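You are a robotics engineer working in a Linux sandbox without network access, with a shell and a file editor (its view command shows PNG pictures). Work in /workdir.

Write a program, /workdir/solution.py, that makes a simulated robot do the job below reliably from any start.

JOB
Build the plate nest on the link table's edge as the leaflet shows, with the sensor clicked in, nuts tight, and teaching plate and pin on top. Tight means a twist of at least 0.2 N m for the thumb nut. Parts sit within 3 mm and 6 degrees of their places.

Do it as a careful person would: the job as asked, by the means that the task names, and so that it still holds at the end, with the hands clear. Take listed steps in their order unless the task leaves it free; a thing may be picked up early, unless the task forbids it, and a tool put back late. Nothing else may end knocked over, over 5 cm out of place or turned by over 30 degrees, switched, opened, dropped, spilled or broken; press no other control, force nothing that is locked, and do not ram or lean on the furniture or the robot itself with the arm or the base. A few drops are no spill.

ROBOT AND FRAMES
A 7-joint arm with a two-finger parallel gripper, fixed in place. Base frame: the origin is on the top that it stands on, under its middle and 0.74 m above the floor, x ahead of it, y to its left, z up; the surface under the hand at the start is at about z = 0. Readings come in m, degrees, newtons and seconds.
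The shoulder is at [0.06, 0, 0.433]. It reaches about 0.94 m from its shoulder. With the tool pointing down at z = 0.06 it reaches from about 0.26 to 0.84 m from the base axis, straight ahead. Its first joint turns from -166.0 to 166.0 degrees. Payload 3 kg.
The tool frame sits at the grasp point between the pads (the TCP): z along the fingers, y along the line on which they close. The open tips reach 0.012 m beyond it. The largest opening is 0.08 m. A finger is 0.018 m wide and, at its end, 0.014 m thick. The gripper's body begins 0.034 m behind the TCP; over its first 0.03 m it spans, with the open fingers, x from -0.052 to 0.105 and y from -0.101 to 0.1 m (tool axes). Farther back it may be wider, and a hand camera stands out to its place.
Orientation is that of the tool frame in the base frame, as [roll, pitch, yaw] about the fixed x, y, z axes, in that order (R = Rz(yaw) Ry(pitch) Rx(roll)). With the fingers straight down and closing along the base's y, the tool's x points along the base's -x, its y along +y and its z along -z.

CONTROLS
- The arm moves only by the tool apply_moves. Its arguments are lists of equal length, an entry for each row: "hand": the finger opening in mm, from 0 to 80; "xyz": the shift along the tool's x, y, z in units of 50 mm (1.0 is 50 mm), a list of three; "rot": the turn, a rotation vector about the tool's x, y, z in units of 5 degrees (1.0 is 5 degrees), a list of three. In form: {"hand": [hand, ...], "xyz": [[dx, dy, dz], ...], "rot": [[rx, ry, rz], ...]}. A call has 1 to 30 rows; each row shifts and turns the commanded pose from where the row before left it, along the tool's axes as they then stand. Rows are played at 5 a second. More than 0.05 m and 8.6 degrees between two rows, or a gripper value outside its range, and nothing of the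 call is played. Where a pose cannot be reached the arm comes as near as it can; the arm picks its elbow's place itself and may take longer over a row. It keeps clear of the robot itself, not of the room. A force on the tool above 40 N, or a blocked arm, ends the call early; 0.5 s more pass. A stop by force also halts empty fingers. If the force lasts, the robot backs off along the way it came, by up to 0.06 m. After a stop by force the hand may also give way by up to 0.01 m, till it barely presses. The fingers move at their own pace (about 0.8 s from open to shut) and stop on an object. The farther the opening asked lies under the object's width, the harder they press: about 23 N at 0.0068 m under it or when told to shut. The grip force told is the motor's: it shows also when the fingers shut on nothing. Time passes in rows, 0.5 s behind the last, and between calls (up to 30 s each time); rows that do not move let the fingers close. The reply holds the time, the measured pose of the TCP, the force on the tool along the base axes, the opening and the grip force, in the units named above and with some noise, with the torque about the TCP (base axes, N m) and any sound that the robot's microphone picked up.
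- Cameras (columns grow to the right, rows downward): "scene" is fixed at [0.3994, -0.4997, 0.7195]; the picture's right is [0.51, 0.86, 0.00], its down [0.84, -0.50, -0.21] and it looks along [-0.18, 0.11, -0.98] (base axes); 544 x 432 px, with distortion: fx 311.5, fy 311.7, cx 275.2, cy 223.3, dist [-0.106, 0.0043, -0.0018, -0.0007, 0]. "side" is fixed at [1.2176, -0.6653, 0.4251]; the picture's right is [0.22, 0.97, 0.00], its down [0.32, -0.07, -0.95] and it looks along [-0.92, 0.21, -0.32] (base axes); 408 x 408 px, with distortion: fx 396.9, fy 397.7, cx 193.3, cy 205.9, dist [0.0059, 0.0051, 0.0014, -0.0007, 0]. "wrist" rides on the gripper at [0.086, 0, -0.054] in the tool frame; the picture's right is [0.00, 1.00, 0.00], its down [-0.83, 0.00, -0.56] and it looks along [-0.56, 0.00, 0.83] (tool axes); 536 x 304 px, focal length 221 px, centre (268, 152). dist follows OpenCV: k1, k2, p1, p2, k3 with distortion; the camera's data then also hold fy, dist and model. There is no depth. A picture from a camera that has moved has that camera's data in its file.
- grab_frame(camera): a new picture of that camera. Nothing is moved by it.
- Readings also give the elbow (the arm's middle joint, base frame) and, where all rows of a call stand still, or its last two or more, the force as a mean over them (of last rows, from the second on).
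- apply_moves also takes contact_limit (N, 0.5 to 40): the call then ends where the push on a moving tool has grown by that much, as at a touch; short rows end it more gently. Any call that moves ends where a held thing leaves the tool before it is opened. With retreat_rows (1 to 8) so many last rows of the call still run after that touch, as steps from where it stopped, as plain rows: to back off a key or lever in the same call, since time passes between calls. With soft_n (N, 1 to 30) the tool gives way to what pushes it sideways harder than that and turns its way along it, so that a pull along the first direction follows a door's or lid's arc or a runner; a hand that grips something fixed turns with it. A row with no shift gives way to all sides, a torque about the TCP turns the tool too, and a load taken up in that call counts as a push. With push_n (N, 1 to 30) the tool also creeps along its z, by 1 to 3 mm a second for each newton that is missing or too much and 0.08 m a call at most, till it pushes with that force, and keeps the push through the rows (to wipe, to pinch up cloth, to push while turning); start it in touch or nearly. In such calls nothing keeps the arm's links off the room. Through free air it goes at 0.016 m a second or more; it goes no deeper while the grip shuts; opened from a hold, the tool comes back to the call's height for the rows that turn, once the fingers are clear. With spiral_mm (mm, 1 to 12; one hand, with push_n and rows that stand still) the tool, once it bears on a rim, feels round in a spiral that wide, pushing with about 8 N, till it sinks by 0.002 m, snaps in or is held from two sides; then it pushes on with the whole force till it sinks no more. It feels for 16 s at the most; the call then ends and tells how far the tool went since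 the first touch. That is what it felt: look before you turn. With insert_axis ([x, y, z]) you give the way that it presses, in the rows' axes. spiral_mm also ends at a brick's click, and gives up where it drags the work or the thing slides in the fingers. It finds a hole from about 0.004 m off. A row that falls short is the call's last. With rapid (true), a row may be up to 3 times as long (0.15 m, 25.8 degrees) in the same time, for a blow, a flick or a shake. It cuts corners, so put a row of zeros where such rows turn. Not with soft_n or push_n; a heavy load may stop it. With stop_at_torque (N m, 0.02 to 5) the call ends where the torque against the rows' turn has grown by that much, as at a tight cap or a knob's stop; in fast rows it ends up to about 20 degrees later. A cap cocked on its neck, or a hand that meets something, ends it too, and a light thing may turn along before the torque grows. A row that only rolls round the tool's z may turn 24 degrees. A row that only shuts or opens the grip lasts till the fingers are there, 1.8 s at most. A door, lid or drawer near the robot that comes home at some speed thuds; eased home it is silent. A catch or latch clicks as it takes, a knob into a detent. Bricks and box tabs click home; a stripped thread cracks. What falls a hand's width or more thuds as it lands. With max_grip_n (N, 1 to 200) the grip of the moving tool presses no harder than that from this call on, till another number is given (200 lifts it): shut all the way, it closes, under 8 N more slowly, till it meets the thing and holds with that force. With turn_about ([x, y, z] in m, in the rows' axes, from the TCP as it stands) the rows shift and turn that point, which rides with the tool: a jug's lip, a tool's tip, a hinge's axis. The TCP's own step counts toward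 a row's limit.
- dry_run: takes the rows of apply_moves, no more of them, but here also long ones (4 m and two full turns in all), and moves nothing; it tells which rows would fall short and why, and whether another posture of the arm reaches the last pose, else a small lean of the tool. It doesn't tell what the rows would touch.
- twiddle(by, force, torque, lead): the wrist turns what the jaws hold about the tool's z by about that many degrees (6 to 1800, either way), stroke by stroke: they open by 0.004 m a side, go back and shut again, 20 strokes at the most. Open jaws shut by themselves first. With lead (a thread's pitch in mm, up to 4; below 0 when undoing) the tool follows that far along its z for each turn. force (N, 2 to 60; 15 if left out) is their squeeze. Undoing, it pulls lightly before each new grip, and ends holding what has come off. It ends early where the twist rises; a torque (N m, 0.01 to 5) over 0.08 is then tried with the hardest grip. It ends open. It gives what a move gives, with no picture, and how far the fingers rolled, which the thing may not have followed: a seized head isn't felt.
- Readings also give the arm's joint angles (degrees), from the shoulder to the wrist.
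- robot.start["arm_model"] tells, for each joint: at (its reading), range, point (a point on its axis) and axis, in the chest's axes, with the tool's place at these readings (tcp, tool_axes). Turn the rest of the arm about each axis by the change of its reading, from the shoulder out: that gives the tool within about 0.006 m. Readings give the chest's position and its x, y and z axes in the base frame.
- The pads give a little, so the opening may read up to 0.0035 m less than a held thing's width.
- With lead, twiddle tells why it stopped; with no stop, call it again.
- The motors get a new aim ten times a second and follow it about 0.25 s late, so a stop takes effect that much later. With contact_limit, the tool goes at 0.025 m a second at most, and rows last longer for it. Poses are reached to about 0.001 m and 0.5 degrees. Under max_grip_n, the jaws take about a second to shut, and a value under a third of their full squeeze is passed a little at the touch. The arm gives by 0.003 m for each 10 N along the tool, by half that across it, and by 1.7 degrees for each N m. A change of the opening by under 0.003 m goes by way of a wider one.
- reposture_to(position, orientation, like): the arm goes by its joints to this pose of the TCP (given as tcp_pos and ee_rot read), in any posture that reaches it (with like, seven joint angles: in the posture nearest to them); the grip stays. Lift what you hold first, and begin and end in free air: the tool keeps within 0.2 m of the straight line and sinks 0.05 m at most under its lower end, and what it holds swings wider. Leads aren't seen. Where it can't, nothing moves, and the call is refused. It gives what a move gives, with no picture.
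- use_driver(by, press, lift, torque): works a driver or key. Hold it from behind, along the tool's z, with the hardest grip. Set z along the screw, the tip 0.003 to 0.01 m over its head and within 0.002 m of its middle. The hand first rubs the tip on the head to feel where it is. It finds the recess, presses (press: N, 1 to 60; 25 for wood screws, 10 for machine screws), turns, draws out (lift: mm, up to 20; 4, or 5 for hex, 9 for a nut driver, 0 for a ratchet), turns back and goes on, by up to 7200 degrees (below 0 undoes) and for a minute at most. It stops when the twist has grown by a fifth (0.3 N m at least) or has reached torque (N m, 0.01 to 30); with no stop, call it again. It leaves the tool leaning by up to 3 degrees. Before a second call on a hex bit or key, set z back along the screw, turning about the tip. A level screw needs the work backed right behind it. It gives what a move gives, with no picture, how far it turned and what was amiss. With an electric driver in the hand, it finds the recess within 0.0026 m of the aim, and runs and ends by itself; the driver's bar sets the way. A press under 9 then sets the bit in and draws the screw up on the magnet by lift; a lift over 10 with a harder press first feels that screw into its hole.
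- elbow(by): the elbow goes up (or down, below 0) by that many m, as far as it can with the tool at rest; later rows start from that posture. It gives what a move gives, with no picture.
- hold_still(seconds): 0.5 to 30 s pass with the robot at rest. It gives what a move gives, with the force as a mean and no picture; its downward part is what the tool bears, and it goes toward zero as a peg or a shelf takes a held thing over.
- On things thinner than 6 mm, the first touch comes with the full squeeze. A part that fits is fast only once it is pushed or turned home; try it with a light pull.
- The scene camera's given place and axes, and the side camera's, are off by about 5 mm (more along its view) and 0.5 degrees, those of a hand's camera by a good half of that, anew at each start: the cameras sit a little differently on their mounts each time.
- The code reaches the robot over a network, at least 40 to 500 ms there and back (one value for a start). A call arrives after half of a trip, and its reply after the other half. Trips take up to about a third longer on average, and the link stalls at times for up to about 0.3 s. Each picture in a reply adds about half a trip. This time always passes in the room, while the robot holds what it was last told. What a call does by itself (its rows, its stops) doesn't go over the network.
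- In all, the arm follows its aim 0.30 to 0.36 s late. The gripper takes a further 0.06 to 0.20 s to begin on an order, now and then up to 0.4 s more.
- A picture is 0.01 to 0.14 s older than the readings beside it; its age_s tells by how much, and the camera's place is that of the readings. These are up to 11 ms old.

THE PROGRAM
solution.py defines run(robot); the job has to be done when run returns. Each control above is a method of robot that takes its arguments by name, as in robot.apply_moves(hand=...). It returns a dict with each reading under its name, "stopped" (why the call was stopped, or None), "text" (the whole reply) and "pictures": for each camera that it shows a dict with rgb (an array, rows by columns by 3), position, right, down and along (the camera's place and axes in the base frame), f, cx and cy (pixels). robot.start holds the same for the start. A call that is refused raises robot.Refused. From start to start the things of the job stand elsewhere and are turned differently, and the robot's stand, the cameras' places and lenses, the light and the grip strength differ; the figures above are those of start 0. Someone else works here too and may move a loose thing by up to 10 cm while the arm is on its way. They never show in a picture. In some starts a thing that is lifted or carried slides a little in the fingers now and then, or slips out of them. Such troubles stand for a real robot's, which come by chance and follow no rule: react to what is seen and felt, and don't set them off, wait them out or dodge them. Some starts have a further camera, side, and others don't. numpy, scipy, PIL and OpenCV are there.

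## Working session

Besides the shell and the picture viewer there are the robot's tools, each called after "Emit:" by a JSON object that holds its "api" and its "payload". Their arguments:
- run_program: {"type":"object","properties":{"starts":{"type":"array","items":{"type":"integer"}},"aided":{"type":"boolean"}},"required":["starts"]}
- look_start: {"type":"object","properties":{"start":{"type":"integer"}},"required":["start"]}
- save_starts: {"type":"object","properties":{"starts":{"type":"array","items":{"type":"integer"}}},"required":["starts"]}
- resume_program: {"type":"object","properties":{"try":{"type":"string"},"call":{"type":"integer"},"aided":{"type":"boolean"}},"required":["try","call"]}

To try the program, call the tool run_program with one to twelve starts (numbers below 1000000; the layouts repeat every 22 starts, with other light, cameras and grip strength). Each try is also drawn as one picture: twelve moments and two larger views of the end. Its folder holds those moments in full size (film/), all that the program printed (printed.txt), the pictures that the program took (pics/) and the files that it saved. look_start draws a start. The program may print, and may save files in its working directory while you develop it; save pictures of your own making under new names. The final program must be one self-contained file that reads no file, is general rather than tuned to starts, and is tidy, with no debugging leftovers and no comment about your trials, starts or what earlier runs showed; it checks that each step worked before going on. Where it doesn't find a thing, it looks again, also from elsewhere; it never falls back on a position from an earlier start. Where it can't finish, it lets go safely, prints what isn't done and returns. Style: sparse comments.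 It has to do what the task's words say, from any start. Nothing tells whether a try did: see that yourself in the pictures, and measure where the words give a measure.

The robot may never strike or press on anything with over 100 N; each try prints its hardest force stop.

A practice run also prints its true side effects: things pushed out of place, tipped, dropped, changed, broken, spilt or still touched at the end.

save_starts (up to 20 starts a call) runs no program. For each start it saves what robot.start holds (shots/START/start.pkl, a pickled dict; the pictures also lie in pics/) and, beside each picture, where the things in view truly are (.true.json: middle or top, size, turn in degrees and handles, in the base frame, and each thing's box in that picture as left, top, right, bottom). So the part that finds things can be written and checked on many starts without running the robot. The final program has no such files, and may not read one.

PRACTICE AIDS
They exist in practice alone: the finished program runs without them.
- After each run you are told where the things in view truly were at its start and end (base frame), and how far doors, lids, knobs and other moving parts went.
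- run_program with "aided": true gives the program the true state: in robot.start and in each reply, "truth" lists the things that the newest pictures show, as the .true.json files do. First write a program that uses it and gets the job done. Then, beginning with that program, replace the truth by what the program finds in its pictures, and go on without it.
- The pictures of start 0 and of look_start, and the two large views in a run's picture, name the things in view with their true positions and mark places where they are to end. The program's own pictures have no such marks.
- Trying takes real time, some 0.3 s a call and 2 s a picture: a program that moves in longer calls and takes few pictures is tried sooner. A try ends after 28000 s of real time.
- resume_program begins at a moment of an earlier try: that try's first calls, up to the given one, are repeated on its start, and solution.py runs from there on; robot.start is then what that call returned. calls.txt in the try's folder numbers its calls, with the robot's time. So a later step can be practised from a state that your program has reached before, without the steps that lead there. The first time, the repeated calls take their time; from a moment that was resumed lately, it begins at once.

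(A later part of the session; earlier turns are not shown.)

```bash
cd /workdir; cat src/i_build.py
```

```text
# ---------------------------------------------------------------- building

PITCH, TIGHT = 1 * MM / (2 * np.pi), 0.3


class Builder(Explorer):
    def __init__(self, robot):
        super().__init__(robot)
        self.named = {part.name: part for part in self.scene.parts}
        self.last_seen, self.tight = {}, set()

    def seat(self, part):
        """The thing that a part goes onto, and the part's place in that thing's frame."""
        rank = [other for other in self.scene.parts if other.kind == part.kind].index(part)
        if part.kind == 'guide':
            i, j = CORNERS[rank]
            return self.named['deck'], shift(i * GUIDE_X * MM, j * GUIDE_Y * MM, -2 * MM) @ turn(z=np.arctan2(j, i) - 45 * DEG)
        if part.kind == 'nut':
            return self.scene.link, shift(SIDES[rank] * STUD_X * MM, 0, (DECK_Z if part in self.tight else THREAD_Z) * MM)
        if part.kind == 'plate':
            return self.named['deck'], shift(z=31.2 * MM)
        if part.kind == 'pin':
            return self.named['plate'], shift(z=10.8 * MM)
        return self.scene.link, shift(z={'sensor': LINK_Z, 'spacer': BRACKET_Z, 'deck': DECK_Z - 10}[part.kind] * MM)

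    def goal(self, part):
        base, local = self.seat(part)
        return (base.pose if base.seated or base is self.scene.link else self.goal(base)) @ local

    def planner(self, part, *absent):
        return Planner(self.scene, self.arm.model, part, self.scene.known(part, *absent))

    def planner_in_turn(self, part, tidied=False):
        """A planner that sees the parts before this one in their places; unless tidied, also where they lie now."""
        earlier = [other for other in self.scene.parts[:self.scene.parts.index(part)] if not other.seated]
        things = self.scene.known(part, *earlier * tidied) + [other.at(self.goal(other)) for other in earlier]
        return Planner(self.scene, self.arm.model, part, things)

    def forget(self, part):
        self.last_seen[part], part.pose, part.seated = part.centre, None, False

    def lose(self, part, reason):
        self.forget(part)
        raise Trouble(f'the {part} {reason}')

    def find(self, part):
        """Looks for a part, first in its seat if it was last seen near there."""
        last = self.last_seen.pop(part, None)
        if last is not None and part is self.undone()[0] and np.linalg.norm((last - self.goal(part)[:3, 3])[:2]) < 0.04:
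            part.pose = self.goal(part)
            fit = self.look_closer(part) and self.seat_fit(part, leeway_of(3, 3, 3, 4, 4, 4))
            note('in seat?', fit)
            part.pose = fit.pose if fit and fit.likely and fit.sure else None
        return self.survey([part], self.scene.link.centre if last is None else last, 0.12, fallen=True)

    def look_again(self, part):
        """Corrects the places of a part and of its loose neighbours by a new picture; tells how far the part was off."""
        self.views = []
        views, before = [self.look()], part.pose

        def nearby(thing):
            return search(thing, [thing.pose], disc(8 * MM, 2 * MM), 2 * MM, views, self.scene.known(thing))

        for thing in self.scene.known(part):
            if thing in self.scene.parts and not thing.seated and distance(thing.pose, before) < 0.15:
                if views[0].shows(apply(thing.pose, thing.spots), self.scene.known(thing)).mean() > 0.8:
                    fit = nearby(thing)
                    thing.pose = fit.pose if fit.likely and fit.edge > 0.35 else thing.pose
                    if fit.edge < 0.12 and fit.colour < 0.2:
                        note('GONE', thing, fit)
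                        self.forget(thing)
        fits = [nearby(part), polish(part, before, views, self.scene.known(part), LYING)]
        if max(fit.edge for fit in fits) < 0.27:
            fits += [fit for fit in self.scene.fits(part, views, False) if fit.edge > 0.35 and self.scene.room_for(part, fit.pose)]
        fit = max(fits, key=lambda fit: (fit.likely, fit.score))
        note('hover', part, fit, ((fit.pose - before)[:3, 3] / MM).round(1))
        if not fit.likely:
            self.scene.letdowns.append((part.kind, part.centre))
            self.lose(part, 'is not where it was')
        part.pose = fit.pose
        return part.pose @ inverse(before)

    def holding(self):
        return self.arm.gap > self.held.width - 6

    def check_hold(self):
        if not self.holding():
            raise Trouble(f'the {self.held} has left the fingers')

    def grab(self, part, grasp, cost):
        """Shuts the fingers on a part, provided that the grasp still has a finite cost after a close look."""
        arm = self.arm
        self.travel(grasp.tool @ grasp.approach[0], grasp.opening, grasp.like)
        planned, grasp.tool = grasp.tool, self.look_again(part) @ grasp.tool
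        if distance(planned, grasp.tool) > 5 * MM or angle_between(planned, grasp.tool) > 20 * DEG \
                or cost(self.planner(part), grasp) == np.inf:
            raise Replan
        if not arm.play([grasp.tool @ grasp.approach[1], grasp.tool, grasp.tool], grasp.opening, contact_limit=6):
            self.scene.bumps.append(grasp.tool)
            self.lose(part, 'could not be got at')
        self.look()
        fit = polish(part, part.pose, self.views, self.scene.known(part), leeway_of(2, 2, 0.6, 0.01, 0.01, 3))
        note('at', part, fit, ((fit.pose - part.pose)[:3, 3] / MM).round(1), 'arm', ((inverse(grasp.tool) @ arm.pose)[:3, 3] / MM).round(1))
        if not fit.likely:
            self.lose(part, 'is not between the fingers')
        if not arm.play([arm.aim] * 2, 0) or abs(arm.gap - grasp.width + 0.5) > 3.5:
            note('gap', arm.gap)
            arm.grip(max(grasp.opening, arm.gap + 3))
            self.scene.bumps.append(grasp.tool)
            self.lose(part, 'was missed')
        note('gap', round(arm.gap, 1), arm.reading['finger_force'])
        grip = shift(y=grasp.offset) @ inverse(arm.pose) @ fit.pose
        part.grip = turn(z=rotvec(grasp.grip @ inverse(grip))[2]) @ grip
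        part.grip[1, 3] = grasp.grip[1, 3]
        self.held, self.views, part.seated, part.width = part, [], False, grasp.width

    def take(self, part, grasp):
        self.grab(part, grasp, Planner.taking)
        start = raised(self.arm.aim, 2 * MM)
        self.move([start, shift(*grasp.exit) @ start, raised(shift(*grasp.exit) @ start, 0.05)], step=0.02)
        self.check_hold()

    def check_grip(self, view):
        """Finds how the held part sits in the fingers; it may have slid down or swung."""
        part, tool, others = self.held, self.arm.pose, self.scene.known(self.held)
        self.check_hold()
        firm, steps = leeway_of(1, 1, 0.5, 1, 1, 1.5), np.arange(-12, 13, 2) * MM
        swings = [tool @ turn(y=angle * DEG) @ part.grip for angle in range(-24, 25, 4)]
        fits = [(0.0, polish(part, part.pose, [view], others, firm)),
                (0.06, search(part, [part.pose], grid([0], [0], np.arange(-15, -1, 1.5) * MM), 1.5 * MM, [view], others, firm)),
                (0.17, search(part, swings, grid(steps, [0], steps) @ tool[:3, :3].T, 2 * MM, [view], others,
                              leeway_of(3, 0.7, 3, 1, 5, 1.5), tool[:3, :3]))]
        handicap, fit = max(fits, key=lambda pair: pair[1].edge - pair[0])
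        note('grip', 'SLID' * (handicap > 0), *[f'e{f.edge:.2f} {twist_of(inverse(tool) @ f.pose, part.grip, part)}' for _, f in fits])
        part.pose, part.grip = fit.pose, inverse(tool) @ fit.pose

    def let_go(self, part):
        arm = self.arm
        self.held, self.views = None, []
        self.scene.give_berth(wide=True)
        part.pose = arm.pose @ part.grip
        self.move([arm.aim], part.width + 8)
        self.move([raised(arm.aim, 2 * MM), backed(raised(arm.aim, 2 * MM), 0.055)], step=0.02)

    def set_down(self, part, goal):
        self.travel(raised(goal @ inverse(part.grip), 0.03))
        self.check_grip(self.look())
        tool, early = goal @ inverse(part.grip), 3 * MM + 0.1 * part.shape.radius
        self.move([raised(tool, 0.02), raised(tool, early + 3 * MM)], contact_limit=5)
        self.arm.play([raised(tool, -3 * MM)], step=1.5 * MM, contact_limit=2.5)
        note('down', ((self.arm.pose - tool)[:3, 3] / MM).round(1))
        self.check_hold()
        if self.arm.pose[2, 3] > tool[2, 3] + early:
            raise Trouble(f'the {part} did not come down on the table')
        self.let_go(part)
        part.pose = goal
        if not any(abs(goal[2, :3] @ rest[2, :3]) > 0.999 for rest in part.rests):
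            self.forget(part)

    def line_up(self, part, goal):
        """Brings the held part just over its seat, as one picture of both shows them; gives the tool's pose when it is in."""
        base, entry = self.seat(part)[0], ENTRY[part.kind] * MM
        self.travel(raised(goal @ inverse(part.grip), entry + 0.02))
        for _ in range(3):
            view, expected = self.look(), goal @ inverse(part.grip)
            self.check_grip(view)
            seen = polish(base, base.pose, [view], self.scene.known(base), leeway_of(1.2, 1.2, 1, 0.2, 0.2, 1))
            tool = seen.pose @ inverse(base.pose) @ goal @ inverse(part.grip)
            note('base', base, seen, ((seen.pose - base.pose)[:3, 3] / MM).round(1))
            if distance(tool, expected) < 2.5 * MM and angle_between(tool, expected) < 3 * DEG:
                break
            if self.planner(part).leaving(part, goal, entry) == np.inf:
                raise Trouble(f'the {part} sits awry in the fingers')
            self.move([raised(tool, entry + 0.012)] * 3, contact_limit=6)
        self.move([raised(tool, entry + 6 * MM), raised(tool, entry + 2.5 * MM)], step=6 * MM)
        return tool

    def insert(self, part, goal):
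        arm, tool = self.arm, self.line_up(part, goal)
        arm.sounds = []
        for _ in range(4):
            before = arm.pose[2, 3]
            arm.press(7 if part.kind == 'nut' else 11, spiral_mm=4)
            short = arm.pose[2, 3] - tool[2, 3]
            note('press', ((arm.pose - tool)[:3, 3] / MM).round(1), arm.sounds)
            self.check_hold()
            if short < 2.2 * MM or before - arm.pose[2, 3] < 1.5 * MM:
                break
        if short > 3 * MM:
            raise Trouble(f'the {part} does not go in')
        if part.kind == 'sensor' and not self.clicked():
            raise Trouble('the sensor does not click in')
        self.let_go(part)
        part.pose = self.goal(part)
        self.check_seat(part)

    def clicked(self):
        """Whether the sensor was heard to snap in, or else holds against a light pull."""
        arm = self.arm
        if 'snap' not in arm.sounds[-1:]:
            arm.press(22)
            arm.play([raised(arm.aim, 1.5 * MM)] * 3)
        if 'snap' in arm.sounds[-1:]:
            return True
        holds = not arm.play([raised(arm.aim, 5 * MM)], step=0.5 * MM, contact_limit=2.5)
        arm.press(11)
        return holds or 'snap' in arm.sounds[-1:]

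    def seat_fit(self, part, leeway):
        """How the part sits in its seat, or on the way down to it."""
        others, goal = self.scene.known(part), self.goal(part)
        moves = grid([0], [0], np.arange(3, ENTRY[part.kind] + 5, 1.5) * MM)
        down = polish(part, goal, self.views, others, leeway_of(0.7, 0.7, 1, 1.5, 1.5, 2))
        proud = search(part, [goal], moves, 1.5 * MM, self.views, others, leeway)
        note('seat', part, down, ((down.pose - goal)[:3, 3] / MM).round(1), round(angle_between(down.pose, goal) / DEG, 1), f'proud e{proud.edge:.2f}', ((proud.pose - goal)[:3, 3] / MM).round(1))
        return proud if down.edge < 0.65 * proud.edge else down

    def check_seat(self, part):
        """Looks whether the part is in its place; in doubt, also from another side."""
        goal = part.pose = self.goal(part)
        for look in (self.look, lambda: self.look_closer(part)):
            look()
            fit = self.seat_fit(part, leeway_of(1, 1, 3, 2, 2, 2))
            off = (fit.pose - goal)[:3, 3]
            part.seated = fit.edge > 0.14 and max(np.hypot(*off[:2]), off[2]) < 2.5 * MM and angle_between(fit.pose, goal) < 4.5 * DEG
            if part.seated:
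                return
        if fit.edge < 0.2:
            self.lose(part, 'is not in its place')
        part.pose = fit.pose
        raise Trouble(f'the {part} is not right down in its place')

    def tighten(self, nut):
        """Spins a nut down its stud in strokes, slowly for the last turn, then step by step up to the torque."""
        arm, link = self.arm, self.scene.link
        seat = link.pose @ shift(*self.seat(nut)[1][:2, 3], DECK_Z * MM)
        yaw, stroke = self.planner(nut).stroke(seat)
        if stroke < 40 * DEG:
            raise Hopeless('there is no room to turn the nuts')
        left = max(nut.pose[2, 3] - seat[2, 3], 0)

        def tool(angle):
            return tool_pose(seat[:3, 3] + (NUT_GRIP + max(left, 0)) * UP, yaw - angle)

        self.travel(raised(tool(0), 0.035), NUT_OPEN + 4)
        self.move([tool(0)] * 2, contact_limit=6)
        angle, stalls = 0.0, 0
        while left > -4 * MM and stalls < 30:
            if angle > stroke - 5 * DEG:
                self.move([arm.aim], NUT_OPEN)
                self.move([tool(angle)])
                arm.roll(-angle, 0, 23 * DEG)
                angle = 0.0
            if arm.opening:
                self.move([arm.aim], 0)
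                if abs(arm.gap - HOLDS['nut'].width) > 4:
                    self.move([arm.aim], NUT_OPEN)
                    self.lose(nut, 'is not on its stud')
            before = arm.aim
            if stalls:
                step = 4 * DEG
                arm.roll(step, 0, 2.5 * DEG)
            else:
                fast = left > 1 * MM
                step = min(stroke - angle, (left - 0.9 * MM) / PITCH if fast else 140 * DEG)
                if not arm.roll(step, PITCH * step, (23 if fast else 5) * DEG, stop_at_torque=0.12):
                    step, stalls = (rotvec(inverse(before) @ arm.aim)[2] + 0.3) % (2 * np.pi) - 0.3, -3
            angle, left, torque = angle + step, left - PITCH * step, arm.reading['wrist_torque'][2]
            note('turn', round(step / DEG), f'left {left / MM:.1f}', torque, ((arm.pose - tool(angle))[:3, 3] / MM).round(1), arm.reading['ft_force'], arm.reading.get('heard', ''))
            nut.pose = raised(seat, max(left, 0))
            if torque >= TIGHT or (stalls > 14 and torque > 0.24):
                break
            stalls = stalls + 1 if stalls < 0 or torque > 0.09 else 0
        self.move([arm.aim], NUT_OPEN + 4)
        self.move([raised(arm.aim, 0.05)], step=0.02)
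        self.views = []
        self.tight.add(nut)
        try:
            self.check_seat(nut)
            if torque < 0.24:
                raise Trouble(f'the {nut} does not get tight')
        except Trouble:
            self.tight.remove(nut)
            nut.seated = nut.pose is not None
            raise

    def slide(self, part, tool, way):
        """Draws a part along the table under a fingertip."""
        arm = self.arm
        self.travel(backed(tool, HOVER), 30)
        planned, tool = tool, self.look_again(part) @ tool
        if distance(planned, tool) > 4 * MM:
            raise Replan
        self.move([arm.aim], 0)
        self.move([raised(tool, 0.02), raised(tool, 6 * MM)], contact_limit=5)
        arm.play([raised(tool, -4 * MM)], step=1.5 * MM, contact_limit=3)
        start = arm.pose
        arm.press(8, way * min(1, 0.1 / np.linalg.norm(way)))
        note('slid', ((start - tool)[:3, 3] / MM).round(1), ((arm.pose - start)[:3, 3] / MM).round(1), (way / MM).round())
        part.pose, self.views = shift(*(arm.pose - start)[:2, 3]) @ part.pose, []
        self.move([raised(arm.aim, 0.01), backed(raised(arm.aim, 0.01), HOVER)])
        self.move([arm.aim], 50)
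        self.look_again(part)

    def drag(self, part, grasp, moves):
        """Draws a part along the table by a corner."""
        self.grab(part, grasp, Planner.reaching)
        start = raised(self.arm.aim, 0.5 * MM)
        self.arm.play([move @ start for move in moves[::-2][::-1]])
        note('dragged', self.arm.gap, self.arm.reading['ft_force'])
        self.let_go(part)
        self.look_again(part)

    def bring_out(self, part, direct=np.inf):
        """Moves a part to where it will be handy, if that is safer than the direct way to its seat; tells whether it did."""
        now, later, seat, stuck = self.planner(part), self.planner_in_turn(part), self.goal(part), direct == np.inf
        plan = now.to_stopover(part.pose, np.eye(4), later, seat, min(direct - 2.5, 14))
        if stuck and not plan.grasp and not upright(part.pose):
            sides = [rest for rest in part.rests if abs(rest[2, 2]) < 0.5]
            plan = now.to_stopover(part.pose, max(sides, key=lambda rest: rest[2, :3] @ part.pose[2, :3]), later, seat, 14)
        drag = now.drag(part.pose, later, seat) if min(direct, plan.cost) > 9 else None
        slide = now.slide(part.pose, later, seat) if stuck and plan.cost > 11 and not drag else None
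        note('OUT', part, round(plan.cost, 1), plan.grasp and (plan.grasp.tows, plan.grasp.family[2:], plan.grasp.offset), drag and ('drag', drag[0].family, twist_of(drag[1][-1] @ part.pose, part.pose, part)), slide and slide[1])
        if drag:
            self.drag(part, *drag)
        elif slide:
            self.slide(part, *slide)
        elif plan.grasp:
            self.take(part, plan.grasp)
            self.set_down(part, plan.goal)
        return bool(drag or slide or plan.grasp)

    def make_room(self, part):
        """Moves a loose neighbour that keeps the hand from a part; tells whether it did."""
        loose = [t for t in self.scene.known(part) if t in self.scene.parts and not t.seated and distance(t.pose, part.pose) < 0.15]
        loose.sort(key=lambda other: distance(other.pose, part.pose))
        return any(self.planner(part, other).takes(part.pose) and self.bring_out(other) for other in loose[:3])

    def clear_way(self):
        """Parts that would be hard to take in their turn are moved out before the nest stands in the way."""
        for part in self.scene.parts[2:]:
            if part.pose is not None and not part.seated:
                direct = self.planner_in_turn(part, tidied=True).to_seat(part.pose, self.goal(part)).cost
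                if direct > 6.5 and not self.bring_out(part, direct) and direct == np.inf and self.make_room(part):
                    self.bring_out(part)

    def advance(self, part):
        """One step towards having the part in its place."""
        if part.seated:
            return self.tighten(part)
        if part.pose is None and not self.find(part):
            raise Hopeless(f'the {part} is nowhere to be seen')
        plan = self.planner(part).to_seat(part.pose, self.goal(part))
        note('PLAN', part, round(plan.cost, 1), plan.grasp and (plan.grasp.family[2:], plan.grasp.offset))
        if plan.cost > 7 and self.bring_out(part, plan.cost):
            return None
        if plan.grasp:
            self.take(part, plan.grasp)
            return self.insert(part, plan.goal)
        if self.make_room(part):
            return None
        if self.scene.wide:
            return self.scene.give_berth(wide=False)
        self.scene.letdowns.append((part.kind, part.centre))
        return self.lose(part, 'cannot be reached')

    def back_off(self):
        """Gets the hand, and what it still holds, into free space."""
        arm, part = self.arm, self.held
        if part:
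            part.pose = arm.pose @ part.grip
            if not self.holding():
                self.held, self.views = None, []
                self.forget(part)
        for _ in range(4):
            if self.room().margin(arm.pose, arm.gap, self.held) > 13 * MM:
                break
            arm.play([raised(arm.aim, 0.025) if self.held else backed(arm.aim, 0.025)], step=0.0125)

    def put_away(self):
        """Sets the held part down in the open."""
        part = self.held
        planner = self.planner(part)
        for rest in part.rests:
            for stop, _ in planner.stopovers(self.arm.pose[:3, 3], rest):
                cost, goal = planner.best_leaving(part, stop, 0)
                if cost < 7:
                    return self.set_down(part, goal)
        raise Hopeless(f'there is no place to set the {part} down')

    def deliver(self, again):
        """After a trouble with a part still in hand: to its seat once more if its turn has come, else onto the table."""
        part = self.held
        self.check_grip(self.look())
        cost, goal = self.planner(part).best_leaving(part, self.goal(part), ENTRY[part.kind] * MM)
        if again and part is self.undone()[0] and part.width == HOLDS[part.kind].width and cost < 9:
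            self.insert(part, goal)
        else:
            self.put_away()

    def undone(self):
        return [part for part in self.scene.parts if not part.seated or (part.kind == 'nut' and part not in self.tight)]

    def build(self):
        self.explore()
        self.work(False)

    def work(self, cleared):
        tries = collections.Counter()
        while self.undone():
            part = self.undone()[0]
            tries[part] += 1
            if tries[part] > 14:
                raise Hopeless(f'the {part} could not be fitted')
            checkpoint(self)
            try:
                if self.held:
                    self.deliver(tries[part] % 3)
                elif set(self.last_seen) - {part}:
                    self.find(next(lost for lost in self.last_seen if lost is not part))
                elif not cleared:
                    self.clear_way()
                    cleared = True
                else:
                    self.advance(part)
            except Replan:
                continue
            except Trouble as trouble:
                print(f'Trying again: {trouble}.')
                note('TROUBLE', trouble)
                self.back_off()

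    def withdraw(self):
        if self.held:
            self.back_off()
        if self.held:
            self.put_away()
        self.back_off()
        self.arm.play([raised(self.arm.aim, 0.06)], 80)


def run(robot):
    builder = Builder(robot)
    try:
        builder.build()
    except (Hopeless, Trouble) as reason:
        print(f'Stopping: {reason}.')
    builder.withdraw()
    undone = builder.undone()
    print('Not done: ' + ', '.join(map(str, undone)) if undone else 'The plate nest is built.')
```

```bash
cd /workdir; for f in dev/load.py dev/rec.py dev/resume.py dev/data.py dev/calls.py dev/crop.py dev/draw.py dev/montage.py dev/truth.py; do echo "#### $f"; cat $f; done; cat /tmp/ed.py; ls dev runs | head -150
```

```text
#### dev/load.py
import glob,os,sys
os.environ['OPENBLAS_NUM_THREADS']='1'
def source(): return ''.join(open(f).read() for f in sorted(glob.glob('/workdir/src/[a-z]_*.py')))
if __name__=='__main__':
    s=source()
    for f in sys.argv[1:]: s+='\n\n'+open(f).read()
    open('/workdir/solution.py','w').write(s)
else:
    for f in sorted(glob.glob('/workdir/src/[a-z]_*.py')): exec(compile(open(f).read(),f,'exec'),globals())
#### dev/rec.py
import pickle,time,traceback,glob,os
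LOG=open('notes.txt','w');LOUD=False
T0=[time.time(),None]
def note(*a):
    r=T0[1]
    print(f'[{len(r.log)}]' if r else '',*a,flush=True,file=LOG)
    if LOUD: print(f'[{len(r.log)}]' if r else '',*a,flush=True)
def twist_of(a,b,part):
    return ((apply(a,part.shape.centre)-apply(b,part.shape.centre))/MM).round(1).tolist()+(rotvec(a@inverse(b))/DEG).round(1).tolist()
def checkpoint(b):
    s=b.scene
    pickle.dump(dict(things={t.name:(t.pose,t.grip,t.seated) for t in [s.link,s.leaflet,s.holder]+s.parts},table=s.table,lens=b.lens.__dict__,
      held=b.held and b.held.name,tight=[t.name for t in b.tight],last={t.name:p for t,p in b.last_seen.items()},opening=b.arm.opening,width=b.held and b.held.width),open(f'state{len(T0[1].log)}.pkl','wb'))
class Recorder:
    def __init__(s,robot): s.robot,s.start,s.Refused,s.log=robot,robot.start,robot.Refused,[]
    def __getattr__(s,name):
        def call(**kw):
            t=time.process_time()
            try: r=getattr(s.robot,name)(**kw)
            except s.Refused as e:
                s.log.append((name,kw,str(e),t));note('REFUSED',name,str(e)[:200]);raise
            s.log.append((name,kw,r,t))
            if r.get('stopped'): note('STOP',name,str(r['stopped'])[:140])
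            return r
        return call
_run=run
def run(robot):
    r=Recorder(robot);T0[1]=r
    try: _run(r)
    except Exception: traceback.print_exc(file=__import__('sys').stdout)
    finally:
        pickle.dump(dict(start=r.start,log=r.log),open('log.pkl','wb'));print('cpu',round(time.process_time()),'real',round(time.time()-T0[0]),'calls',len(r.log))
#### dev/resume.py
def resumed(robot,run,state):
    old=pickle.load(open(f'/workdir/runs/{run}/log.pkl','rb'))['start'];now=robot.start
    robot.start=old;b=Builder(robot);b.arm.take(now,rebase=True)
    st=pickle.load(open(f'/workdir/runs/{run}/state{state}.pkl','rb'));s=b.scene
    for t in [s.link,s.leaflet,s.holder]+s.parts:
        t.pose,t.grip,t.seated=st['things'][t.name]
        if t.name==st['held']: b.held=t;t.width=st.get('width') or HOLDS[t.kind].width
    s.table=st['table'];b.lens.__dict__.update(st['lens']);b.arm.opening=st['opening']
    b.tight={b.named[n] for n in st.get('tight',[])};b.last_seen={b.named[n]:p for n,p in st.get('last',{}).items()}
    return b
#### dev/data.py
import pickle,glob,numpy as np
from truth import layout
from load import *
KIND={'corner guide':'guide','height spacer':'spacer','nest deck':'deck','plate sensor':'sensor','teaching pin':'pin','teaching plate':'plate','thumb nut':'nut','parts holder':'holder','leaflet':'leaflet'}
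def true_poses(s):
    out=[]
    for t in layout(s):
        if t['name'] not in KIND: print(t);continue
        out.append((KIND[t['name']],shift(t['centre'][0],t['centre'][1],0)@turn(z=t['yaw']*DEG),t))
    return out
def surveys():
    return {int(f.split('start')[1].split('/')[0]):pickle.load(open(f,'rb')) for f in sorted(glob.glob('/workdir/runs/008_start*/log.pkl'))}
def logged(run):
    """[(index, picture, pose, gap)] of a try"""
    L=pickle.load(open(f'/workdir/runs/{run}/log.pkl','rb'));last=L['start'];out=[]
    for i,(n,kw,r,t) in enumerate(L['log']):
        if isinstance(r,str): continue
        if n=='grab_frame': out.append((i+1,r['pictures'][kw['camera']],reading_pose(last),last['finger_gap']/MM))
        elif 'tcp_pos' in r: last=r
    return L,out
def mount_of(run):
    import re
    m=re.search(r'mount \[(.*?)\] \[(.*?)\]',''.join(open(f).read() for f in glob.glob(f'/workdir/runs/{run}/*.txt')))
    return np.r_[np.array(m[1].split(),float)*MM,np.array(m[2].split(),float)*DEG]
import re
np.set_printoptions(suppress=True,linewidth=200)
_LOG={}
def view_of(run,call):
    """a View of a logged picture, with the run's calibration"""
    if run not in _LOG:
        L,P=logged(run);lens=Lens()
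        m=re.search(r'mount \[(.*?)\] \[(.*?)\]',open(f'/workdir/runs/{run}/notes.txt').read())
        if m: lens.mount=np.r_[np.array(m[1].split(),float)*MM,np.array(m[2].split(),float)*DEG]
        for i,p,t,g in P[:6]: View(p,lens,t,g)
        _LOG[run]=({i:(p,t,g) for i,p,t,g in P},lens)
    P,lens=_LOG[run];p,t,g=P[call]
    return View(p,lens,t,g)
def state_of(run,call):
    n=max(k for k in [int(f.split('state')[1][:-4]) for f in glob.glob(f'/workdir/runs/{run}/state*.pkl')] if k<=call)
    st=pickle.load(open(f'/workdir/runs/{run}/state{n}.pkl','rb'));s=Scene()
    for t in [s.link,s.leaflet,s.holder]+s.parts: t.pose,t.grip,t.seated=st['things'][t.name]
    s.table=st['table'];return s
#### dev/calls.py
from data import *
import sys
np.set_printoptions(suppress=True,linewidth=200)
L=pickle.load(open(f'/workdir/runs/{sys.argv[1]}/log.pkl','rb'))['log']
for a in sys.argv[2:]:
  lo,hi=(a.split('-')*2)[:2]
  for i in range(int(lo),int(hi)+1):
    n,kw,r,t=L[i-1]
    if n=='grab_frame' or isinstance(r,str): print(i,n,r if isinstance(r,str) else '');continue
    T=reading_pose(r)
    print(i,n[:6],len(kw.get('hand',[])),{k:v for k,v in kw.items() if k not in('hand','xyz','rot','position','orientation','like','insert_axis')},f"t{r['time']:.1f}",(T[:3,3]/MM).round(1),'z',T[:3,2].round(2),'F',r['ft_force'],'T',r['wrist_torque'],'gap',round(r['finger_gap']/MM,1),r.get('heard',''),(r['stopped'] or '')[:60])
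#### dev/crop.py
from data import *
from montage import montage
import sys
# run:call:x,y,z(mm)[:half]
ims=[];lab=[];C={}
for a in sys.argv[2:]:
    f=a.split(':');run=f[0]
    if run not in C: C[run]=logged(run)[1]
    i,p,t,g=[x for x in C[run] if x[0]==int(f[1])][0]
    S=Sight(p,Lens().camera(t),t,g);h=int(f[3]) if len(f)>3 else 50
    c=S.project(np.array([[float(v) for v in f[2].split(',')]])*MM)[0]
    lo=np.clip((c-h).astype(int),0,S.size-2*h);im=p['rgb'][lo[1]:lo[1]+2*h,lo[0]:lo[0]+2*h,::-1]
    ims.append(cv2.resize(im,(320,320),interpolation=cv2.INTER_CUBIC));lab.append(run.split('_')[1]+':'+f[1])
montage(ims,int(sys.argv[1]),'view/m.png',lab)
#### dev/draw.py
from load import *
def draw(view,things,others=None,zoom=1,box=None,poses=None):
    im=np.clip(view.image[:,:,::-1],0,255).astype('u1');lo=np.zeros(2,int)
    if box is not None:
        c,h=box;lo=np.clip((np.array(c)-h).astype(int),0,view.size-2*h);im=im[lo[1]:lo[1]+2*h,lo[0]:lo[0]+2*h]
    im=cv2.resize(im,None,fx=zoom,fy=zoom,interpolation=cv2.INTER_CUBIC)
    for i,t in enumerate(things):
        pose=t.pose if poses is None else poses[i]
        p,n,l=view.outline(t.shape,pose,[o for o in (things if others is None else others) if o is not t])
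        for u in (view.project(p)-lo+.5)*zoom-.5: cv2.circle(im,tuple(u.round().astype(int)),1 if zoom>2 else 0,(255,0,255) if t.colour!='red' else (255,255,0),-1)
    return im
#### dev/montage.py
import cv2,sys,numpy as np
def montage(ims,cols,out,labels=None):
    h=max(i.shape[0] for i in ims);w=max(i.shape[1] for i in ims)
    rows=(len(ims)+cols-1)//cols
    M=np.zeros((rows*h,cols*w,3),np.uint8)
    for k,i in enumerate(ims):
        i=i.copy()
        if labels: cv2.putText(i,str(labels[k]),(4,16),0,0.55,(0,255,255),1)
        M[k//cols*h:k//cols*h+i.shape[0],k%cols*w:k%cols*w+i.shape[1]]=i
    cv2.imwrite(out,M)
if __name__=='__main__':
    out=sys.argv[1];cols=int(sys.argv[2]);sc=float(sys.argv[3])
    fs=sys.argv[4:]
    ims=[cv2.resize(cv2.imread(f),None,fx=sc,fy=sc,interpolation=cv2.INTER_CUBIC if sc>1 else cv2.INTER_AREA) for f in fs]
    montage(ims,cols,out,[f.split('/')[-1][:-4] if 'shots' not in f else f.split('/')[1] for f in fs])
#### dev/truth.py
import json,glob,numpy as np
def layout(s):
    T={}
    for k in range(s%22,200,22):
        for f in glob.glob(f'/workdir/shots/{k}/pics/*.true.json'):
            for t in json.load(open(f))['things']: T[(t['name'],tuple(t['centre']))]=t
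    return [T[k] for k in sorted(T)]
def sub(f,a,b,n=1):
    s=open('/workdir/src/'+f).read();assert s.count(a)>=1,(f,a);open('/workdir/src/'+f,'w').write(s.replace(a,b) if n==0 else s.replace(a,b,n))
def between(f,a,b,new):
    s=open('/workdir/src/'+f).read();i=s.index(a);j=s.index(b,i+1) if b else len(s);open('/workdir/src/'+f,'w').write(s[:i]+new+s[j:])
dev:
base.py
calls.py
cam0.npy
crop.py
data.py
draw.py
fake.py
l14.npy
load.py
measure.py
montage.py
ortho.py
rec.py
resume.py
scenes.py
survey.py
t1.py
t10.py
t11.py
t12.py
t13.py
t14.py
t15.py
t16.py
t17.py
t18.py
t2.py
t3.py
t4.py
t5.py
t6.py
t7.py
t8.py
t9.py
topdown.py
truth.py
x_nut.py
x_settle.py
x_survey.py

runs:
002_start1
004_start2
005_start2
006_start0
007_start0
008_start1
008_start11
008_start13
008_start14
008_start17
008_start3
008_start4
008_start5
008_start6
008_start7
008_start8
008_start9
009_start0
010_start0
010_start17
010_start7
010_start9
011_start1
011_start10
011_start11
011_start12
011_start13
011_start14
011_start2
011_start3
011_start4
011_start5
011_start6
011_start8
012_start15
012_start16
012_start18
012_start19
012_start20
012_start21
013_start19
014_start19
015_start19
016_start11
017_start0
017_start19
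017_start3
017_start9
018_start22
018_start23
018_start24
018_start26
018_start27
018_start28
018_start29
018_start31
018_start33
018_start36
018_start40
018_start42
019_start30
019_start32
019_start34
019_start35
019_start37
019_start38
019_start39
019_start44
019_start55
019_start58
019_start62
019_start64
```

```bash
cd /workdir; grep -n "nut" runs/019_start44/notes.txt | grep -v " turn " | cut -c1-220 | head -70
```

```text
13:[15] first nut e0.65 c0.66 px368 at [ 365.8 -392.6    0. ] up1.00
14:[15] second nut e0.41 c0.99 px509 at [ 203.4 -486.5    0. ] up1.00
25:[26] OUT first nut 3.6 (False, (20, -3), 0.0) None None
26:[31] hover first nut e0.53 c0.97 px158 at [ 365.9 -392.6    0. ] up1.00 [ 0.1  0.  -0. ]
27:[33] at first nut e0.52 c0.97 px228 at [ 3.660e+02 -3.925e+02  1.000e-01] up1.00 [0.1 0.1 0.1] arm [ 0.9 -0.2 -0.2]
60:[94] PLAN first nut 0.4 ((0, 0), 0.0)
61:[97] hover first nut e0.49 c0.97 px197 at [ 301.1 -540.6    0. ] up1.00 [ 0.8 -0.5  0. ]
62:[99] at first nut e0.51 c0.99 px516 at [ 3.014e+02 -5.404e+02  2.000e-01] up1.00 [0.3 0.2 0.2] arm [ 0.1  0.7 -0.1]
68:[109] seat first nut e0.54 c0.97 px205 at [ 270.  -349.7   85.9] up1.00 [0.1 0.3 0.1] 0.2 proud e0.52 [-0.6 -0.1  1.2]
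94:[169] seat first nut e0.43 c0.97 px217 at [ 270.  -350.    80.2] up1.00 [0.1 0.1 0.5] 0.5 proud e0.44 [ 0.1 -0.4  1. ]
95:[169] PLAN second nut 0.4 ((0, 0), 0.0)
96:[173] hover second nut e0.46 c0.97 px195 at [ 203.4 -486.9    0. ] up1.00 [ 0.  -0.4  0. ]
97:[175] at second nut e0.44 c0.99 px511 at [ 2.032e+02 -4.870e+02  3.000e-01] up1.00 [-0.2 -0.1  0.3] arm [1.6 0.8 0. ]
101:[182] second nut None
102:[184] second nut e0.67 c0.48 px148 at [ 150.  -478.2   -0. ] up1.00
103:[186] second nut e0.54 c0.76 px333 at [ 147.9 -478.2   -0. ] up1.00
104:[186] PLAN second nut 0.4 ((0, 0), 0.0)
105:[189] hover second nut e0.40 c0.97 px200 at [ 150.2 -475.7   -0. ] up1.00 [ 2.3  2.4 -0. ]
106:[191] at second nut e0.28 c0.99 px500 at [ 150.3 -475.6   -0.5] up1.00 [ 0.1  0.2 -0.5] arm [ 0.2 -0.8 -2.9]
112:[201] seat second nut e0.15 c0.76 px211 at [ 330.3 -349.8   86.3] up1.00 [0.4 0.3 0.5] 0.5 proud e0.22 [0.5 0.4 3.1]
134:[281] seat second nut e0.14 c0.97 px212 at [ 329.7 -350.    79.3] up1.00 [-0.2  0.  -0.4] 0.4 proud e0.13 [ 0.2 -0.1  2.8]
135:[285] seat second nut e0.28 c0.53 px343 at [ 330.3 -350.2   79.3] up1.00 [ 0.4 -0.2 -0.4] 0.3 proud e0.22 [ 0.4 -0.1  2.2]
136:[285] TROUBLE the second nut does not get tight
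148:[323] seat second nut e0.16 c0.97 px207 at [ 329.8 -350.2   79.4] up1.00 [-0.1 -0.1 -0.3] 0.1 proud e0.21 [ 0.1 -0.2  5.7]
149:[323] TROUBLE the second nut does not get tight
161:[361] seat second nut e0.16 c0.97 px211 at [ 329.7 -350.2   79.5] up1.00 [-0.2 -0.1 -0.2] 0.1 proud e0.11 [-0.1 -0.2  2.6]
162:[361] TROUBLE the second nut does not get tight
174:[399] seat second nut e0.26 c0.97 px209 at [ 329.2 -349.9   78.8] up1.00 [-0.7  0.2 -0.9] 0.2 proud e0.10 [0.2 0.2 3.4]
175:[399] TROUBLE the second nut does not get tight
187:[437] seat second nut e0.17 c0.97 px208 at [ 329.7 -350.4   79.6] up1.00 [-0.2 -0.3 -0.1] 0.2 proud e0.08 [ 0.  -0.4  2.8]
188:[437] TROUBLE the second nut does not get tight
200:[475] seat second nut e0.18 c0.96 px208 at [ 329.8 -349.8   79.6] up1.00 [-0.1  0.2 -0.1] 0.1 proud e0.06 [0.  0.2 3.4]
201:[475] TROUBLE the second nut does not get tight
213:[513] seat second nut e0.37 c0.97 px208 at [ 329.2 -349.8   78.6] up1.00 [-0.7  0.2 -1.1] 0.3 proud e0.11 [0.  0.1 2.5]
214:[513] TROUBLE the second nut does not get tight
226:[551] seat second nut e0.14 c0.97 px206 at [ 329.6 -350.    79.2] up1.00 [-0.3  0.1 -0.5] 0.2 proud e0.13 [-0.1  0.1  3. ]
227:[555] seat second nut e0.27 c0.52 px337 at [ 330.2 -350.2   79.1] up1.00 [ 0.3 -0.1 -0.6] 0.2 proud e0.20 [ 0.3 -0.   2.3]
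228:[555] TROUBLE the second nut does not get tight
240:[593] seat second nut e0.14 c0.97 px210 at [ 329.9 -349.7   79.4] up1.00 [-0.   0.4 -0.3] 0.2 proud e0.09 [0.  0.2 2.8]
241:[593] TROUBLE the second nut does not get tight
253:[631] seat second nut e0.19 c0.96 px207 at [ 329.8 -349.9   79.4] up1.00 [-0.1  0.2 -0.3] 0.3 proud e0.21 [0.2 0.1 5.5]
254:[631] TROUBLE the second nut does not get tight
266:[669] seat second nut e0.17 c0.96 px209 at [ 329.7 -350.    79.5] up1.00 [-0.2  0.  -0.2] 0.1 proud e0.09 [-0.1 -0.   2.7]
267:[669] TROUBLE the second nut does not get tight
279:[707] seat second nut e0.16 c0.96 px210 at [ 329.9 -349.7   79.6] up1.00 [-0.   0.4 -0.2] 0.2 proud e0.08 [-0.   0.2  2.5]
280:[707] TROUBLE the second nut does not get tight
```

```bash
cd /workdir; sed -n 95,125p runs/019_start44/notes.txt | cut -c1-200; python3 dev/calls.py 019_start44 176-202; python3 dev/crop.py 4 019_start44:173:203,-487,8:30 019_start44:175:203,-487,8:45 019_start44:184:150,-476,8:30 019_start44:186:150,-476,8:30 019_start44:189:150,-476,8:30 019_start44:191:150,-476,8:45 019_start44:201:330,-350,95:40 019_start44:285:330,-350,90:50
```

```text
[169] PLAN second nut 0.4 ((0, 0), 0.0)
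[173] hover second nut e0.46 c0.97 px195 at [ 203.4 -486.9    0. ] up1.00 [ 0.  -0.4  0. ]
[175] at second nut e0.44 c0.99 px511 at [ 2.032e+02 -4.870e+02  3.000e-01] up1.00 [-0.2 -0.1  0.3] arm [1.6 0.8 0. ]
[176] gap 25.3 34.3
[179] STOP reposture_to the held thing left the tool; the commanded pose is now the measured one
[179] TROUBLE the arm was stopped on its way
[182] second nut None
[184] second nut e0.67 c0.48 px148 at [ 150.  -478.2   -0. ] up1.00
[186] second nut e0.54 c0.76 px333 at [ 147.9 -478.2   -0. ] up1.00
[186] PLAN second nut 0.4 ((0, 0), 0.0)
[189] hover second nut e0.40 c0.97 px200 at [ 150.2 -475.7   -0. ] up1.00 [ 2.3  2.4 -0. ]
[191] at second nut e0.28 c0.99 px500 at [ 150.3 -475.6   -0.5] up1.00 [ 0.1  0.2 -0.5] arm [ 0.2 -0.8 -2.9]
[192] gap 25.7 33.8
[196] grip  e0.30 [0.2, 0.1, 0.2, -0.0, -0.1, -0.0] e0.35 [-0.4, 0.1, 1.5, -0.2, 0.4, -0.0] e0.44 [-2.2, 0.0, 2.2, 0.1, -1.9, 0.0]
[196] base link table e0.77 c0.91 px461 at [ 3.003e+02 -3.501e+02 -1.000e-01] up1.00 [ 0.4 -0.3  0. ]
[198] STOP apply_moves stopped in row 4: it sank and bears again, or is held from two sides; the commanded pose is now the measured one
[198] press [-2.7  1.3 -6.9] []
[201] seat second nut e0.15 c0.76 px211 at [ 330.3 -349.8   86.3] up1.00 [0.4 0.3 0.5] 0.5 proud e0.22 [0.5 0.4 3.1]
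[206] turn 270 left 5.3 -0.02 [0.2 0.8 0.1] [0.7, -0.6, -0.2] 
[211] turn 270 left 4.6 0.02 [ 0.4 -0.2 -0. ] [-0.8, -1.0, 3.8] 
[216] turn 270 left 3.8 0.02 [ 0.3 -0.1 -0.7] [-0.6, -1.6, 2.3] 
[221] turn 270 left 3.1 -0.02 [ 0.3 -0.  -1.2] [-0.7, 2.1, 1.5] 
[226] turn 270 left 2.3 0.04 [ 0.  -0.2 -1. ] [0.6, 3.5, 6.3] 
[231] turn 270 left 1.6 0.06 [ 0.4 -0.4 -1.8] [-3.1, 1.6, 4.8] 
[236] turn 252 left 0.9 0.0 [ 0.4 -0.4 -2.8] [-0.3, 0.0, 3.8] 
[237] turn 18 left 0.8 0.0 [ 0.   0.4 -2.7] [0.2, -1.1, 2.9] 
[242] turn 140 left 0.5 -0.04 [-0.1 -0.2 -2.6] [-0.5, -0.3, 0.6] 
[243] turn 130 left 0.1 0.01 [-0.2 -0.3 -2.3] [0.1, 0.5, 0.2] 
[248] turn 140 left -0.3 -0.02 [-0.3 -0.2 -2.1] [-0.4, -0.9, 0.2] 
[249] turn 130 left -0.7 -0.01 [ 0.4  0.3 -2.2] [-0.7, -0.4, 0.5] 
[254] turn 140 left -1.0 -0.03 [-0.2  0.1 -1.9] [-0.3, 0.3, -0.1] 
176 apply_ 2 {} t430.4 [ 203.8 -485.3   14.5] z [-0.  0. -1.] F [0.5, 0.4, -0.4] T [0.02, -0.02, 0.0] gap 25.3  
177 apply_ 5 {} t432.4 [ 202.5 -486.4   66.8] z [-0.  0. -1.] F [-0.6, 0.7, -0.4] T [0.01, 0.0, 0.04] gap 25.3  
178 apply_ 2 {} t433.8 [ 202.6 -484.5  121.3] z [-0.  0. -1.] F [-0.9, -0.2, 1.0] T [0.01, 0.0, 0.01] gap 0.0  
179 repost 0 {} t434.8 [ 202.4 -484.5  121.5] z [-0.  0. -1.] F [0.8, 0.1, 0.1] T [-0.03, 0.04, 0.0] gap 0.0  the held thing left the tool; the commanded pose is now the 
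180 apply_ 1 {} t436.9 [ 202.2 -484.5  121.3] z [-0.  0. -1.] F [0.0, 0.1, 0.8] T [-0.04, -0.01, -0.03] gap 79.9  
181 repost 0 {} t439.6 [ 228.7 -513.2  322.6] z [ 0.09  0.49 -0.87] F [-0.1, -0.3, -0.9] T [0.03, 0.0, -0.02] gap 79.9  
182 grab_frame 
183 repost 0 {} t442.4 [ 161.1 -490.9  322.6] z [ 0.39  0.32 -0.86] F [-0.4, -0.1, 0.5] T [-0.02, -0.03, -0.03] gap 79.9  
184 grab_frame 
185 repost 0 {} t447.2 [ 164.7 -483.5  104.1] z [-0.08  0.03 -1.  ] F [0.3, -0.1, -0.3] T [0.03, 0.0, 0.02] gap 79.9  
186 grab_frame 
187 apply_ 1 {} t451.8 [ 164.4 -483.5  104. ] z [-0.08  0.03 -1.  ] F [0.0, 0.6, 0.2] T [-0.01, 0.01, 0.01] gap 40.1  
188 repost 0 {} t454.6 [ 148.2 -478.2   79.1] z [ 0.  0. -1.] F [0.3, 1.2, -0.4] T [0.01, 0.04, -0.01] gap 40.1  
189 grab_frame 
190 apply_ 3 {'contact_limit': 6} t459.0 [ 149.5 -475.3   17.2] z [ 0.  0. -1.] F [-0.5, -0.6, 0.3] T [0.01, -0.04, 0.02] gap 40.1  
191 grab_frame 
192 apply_ 2 {} t461.2 [ 149.5 -475.2   17.4] z [ 0.  0. -1.] F [-0.1, 0.8, 0.6] T [-0.01, 0.01, 0.01] gap 25.7  
193 apply_ 5 {} t463.1 [ 148.8 -475.4   66.8] z [ 0.  0. -1.] F [0.9, 0.0, -0.5] T [0.0, -0.03, -0.03] gap 25.7  
194 apply_ 2 {} t464.5 [ 146.9 -474.4  119.4] z [ 0.  0. -1.] F [0.6, -0.7, -0.9] T [0.02, -0.02, 0.01] gap 25.7  
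195 repost 0 {} t467.1 [ 329.7 -350.5  129.9] z [ 0.  0. -1.] F [1.1, -0.4, -0.5] T [-0.03, -0.03, 0.02] gap 25.7  
196 grab_frame 
197 apply_ 4 {} t469.8 [ 329.8 -350.7  112.7] z [-0.  0. -1.] F [0.7, 0.9, -1.6] T [-0.01, 0.01, 0.02] gap 25.7  
198 apply_ 4 {'push_n': 7, 'spiral_mm': 4} t477.6 [ 327.6 -349.2   97. ] z [-0.   -0.01 -1.  ] F [-0.3, 0.9, -0.8] T [-0.01, 0.01, 0.02] gap 25.7  stopped in row 4: it sank and bears again, or is held from t
199 apply_ 1 {} t479.0 [ 327.6 -349.2   97. ] z [-0.   -0.01 -1.  ] F [0.7, 0.7, -0.6] T [0.01, 0.01, 0.05] gap 33.6  
200 apply_ 4 {} t480.8 [ 326.6 -348.5  153.3] z [-0.   -0.01 -1.  ] F [0.4, -0.3, -0.1] T [0.0, 0.0, -0.03] gap 33.6  
201 grab_frame 
202 apply_ 1 {} t483.4 [ 326.6 -348.6  153.2] z [-0.   -0.01 -1.  ] F [0.5, -0.4, -0.5] T [0.0, 0.0, 0.03] gap 39.7  
```

View /workdir/view/m.png

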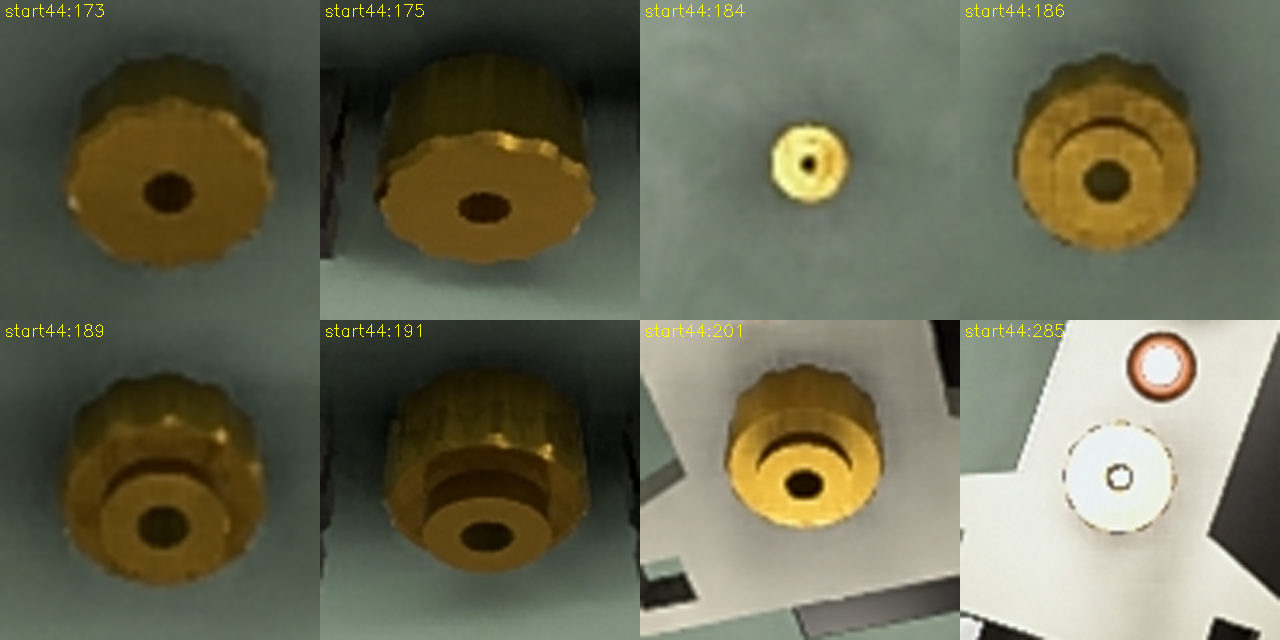

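```bash
cd /workdir; tail -n 62 runs/019_start64/notes.txt | cut -c1-190; cat runs/019_start64/printed.txt | tail -20
```

```text
[337] gap 15.2 24.2
[338] TROUBLE the pin has left the fingers
[341] pin e0.22 c0.77 px102 at [113.9 -37.8   7.9] up0.00
[341] PLAN pin inf None
[341] OUT pin inf None None None
[341] PLAN pin inf None
[341] OUT pin inf None None None
[341] TROUBLE the pin cannot be reached
[341] pin e0.22 c0.77 px102 at [113.9 -37.8   7.9] up0.00
[341] PLAN pin inf None
[341] OUT pin inf None None None
[341] TROUBLE the pin cannot be reached
[341] pin e0.22 c0.77 px102 at [113.9 -37.8   7.9] up0.00
[341] PLAN pin inf None
[341] OUT pin inf None None None
[341] TROUBLE the pin cannot be reached
[341] pin e0.22 c0.77 px72 at [968.9 545.4   7.9] up0.00
[341] PLAN pin inf None
[341] OUT pin inf None None None
[341] TROUBLE the pin cannot be reached
[341] pin e0.22 c0.77 px72 at [968.9 545.4   7.9] up0.00
[341] PLAN pin inf None
[341] OUT pin inf None None None
[341] TROUBLE the pin cannot be reached
[341] pin e0.22 c0.77 px72 at [968.9 545.4   7.9] up0.00
[341] PLAN pin inf None
[341] OUT pin inf None None None
[341] TROUBLE the pin cannot be reached
[341] pin e0.23 c0.69 px109 at [103.4 -58.8   7.9] up-0.00
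[341] PLAN pin inf None
[341] OUT pin inf None None None
[341] TROUBLE the pin cannot be reached
[341] pin e0.23 c0.69 px109 at [103.4 -58.8   7.9] up-0.00
[341] PLAN pin inf None
[341] OUT pin inf None None None
[341] TROUBLE the pin cannot be reached
[341] pin e0.23 c0.69 px109 at [103.4 -58.8   7.9] up-0.00
[341] PLAN pin inf None
[341] OUT pin inf None None None
[341] TROUBLE the pin cannot be reached
[341] pin e0.18 c0.84 px68 at [393.7 174.2   7.9] up0.00
[343] pin e0.31 c0.79 px235 at [424.4 134.7   7.9] up0.00
[343] PLAN pin inf None
[343] OUT pin 3.0 (False, (-20, 3), 0.0) None None
[346] hover pin e0.51 c0.80 px214 at [424.1 134.4   7.9] up-0.00 [-0.3 -0.2  0. ]
[348] at pin e0.50 c0.85 px517 at [424.1 134.5   7.9] up-0.00 [ 0.  0. -0.] arm [ 1.  -0.7  0. ]
[349] gap 14.8 23.9
[355] grip  e0.43 [0.3, -0.0, 0.2, -0.0, 0.2, -0.0] e0.44 [-0.4, -0.0, 0.8, 0.0, 0.0, 0.0] e0.40 [-3.0, 0.0, 2.3, -0.1, -2.0, -0.2]
[357] STOP apply_moves stopped in row 8: the force on the tool changed by as much as was asked; the commanded pose now lies on the row's line, as far along as the 
[357] down [ 0.3  0.1 -0.1]
[359] PLAN pin 6.5 ((30, -3), 0.0)
[364] hover pin e0.18 c0.68 px211 at [465.4 119.9   7.9] up0.00 [ 3.1 -2.6 -0. ]
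[366] at pin e0.35 c0.58 px557 at [464.9 120.1   7.6] up-0.00 [-0.5  0.2 -0.3] arm [-0.   0.4 -0.1]
[367] gap 14.8 24.0
[370] REFUSED reposture_to it found no way there; nothing moved
[370] TROUBLE the arm cannot swing that way
[371] grip  e0.41 [-0.1, -0.2, 0.2, 0.0, 0.7, -0.0] e0.44 [-1.1, -0.2, 1.1, 0.1, 0.4, -0.2] e0.45 [-0.8, -0.2, 0.8, 0.1, 1.3, -0.1]
[372] REFUSED reposture_to it found no way there; nothing moved
[372] TROUBLE the arm cannot swing that way
[375] grip  e0.38 [-0.1, 0.1, 0.0, -0.1, 0.2, 0.1] e0.36 [-1.1, 0.1, 0.9, 0.0, -0.1, -0.0] e0.28 [-6.8, -0.4, 6.7, 0.7, -26.3, -0.8]
[377] STOP apply_moves stopped in row 8: the force on the tool changed by as much as was asked; the commanded pose now lies on the row's line, as far along as the 
[377] down [ 0.3 -0.  -0.5]
Trying again: the arm was stopped on its way.
Trying again: the pin has left the fingers.
Trying again: the pin cannot be reached.
Trying again: the pin cannot be reached.
Trying again: the pin cannot be reached.
Trying again: the pin cannot be reached.
Trying again: the pin cannot be reached.
Trying again: the pin cannot be reached.
Trying again: the pin cannot be reached.
Trying again: the pin cannot be reached.
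Trying again: the pin cannot be reached.
Trying again: the arm cannot swing that way.
Trying again: the arm cannot swing that way.
Stopping: the pin could not be fitted.
Not done: pin
cpu 223 real 1843 calls 380
```

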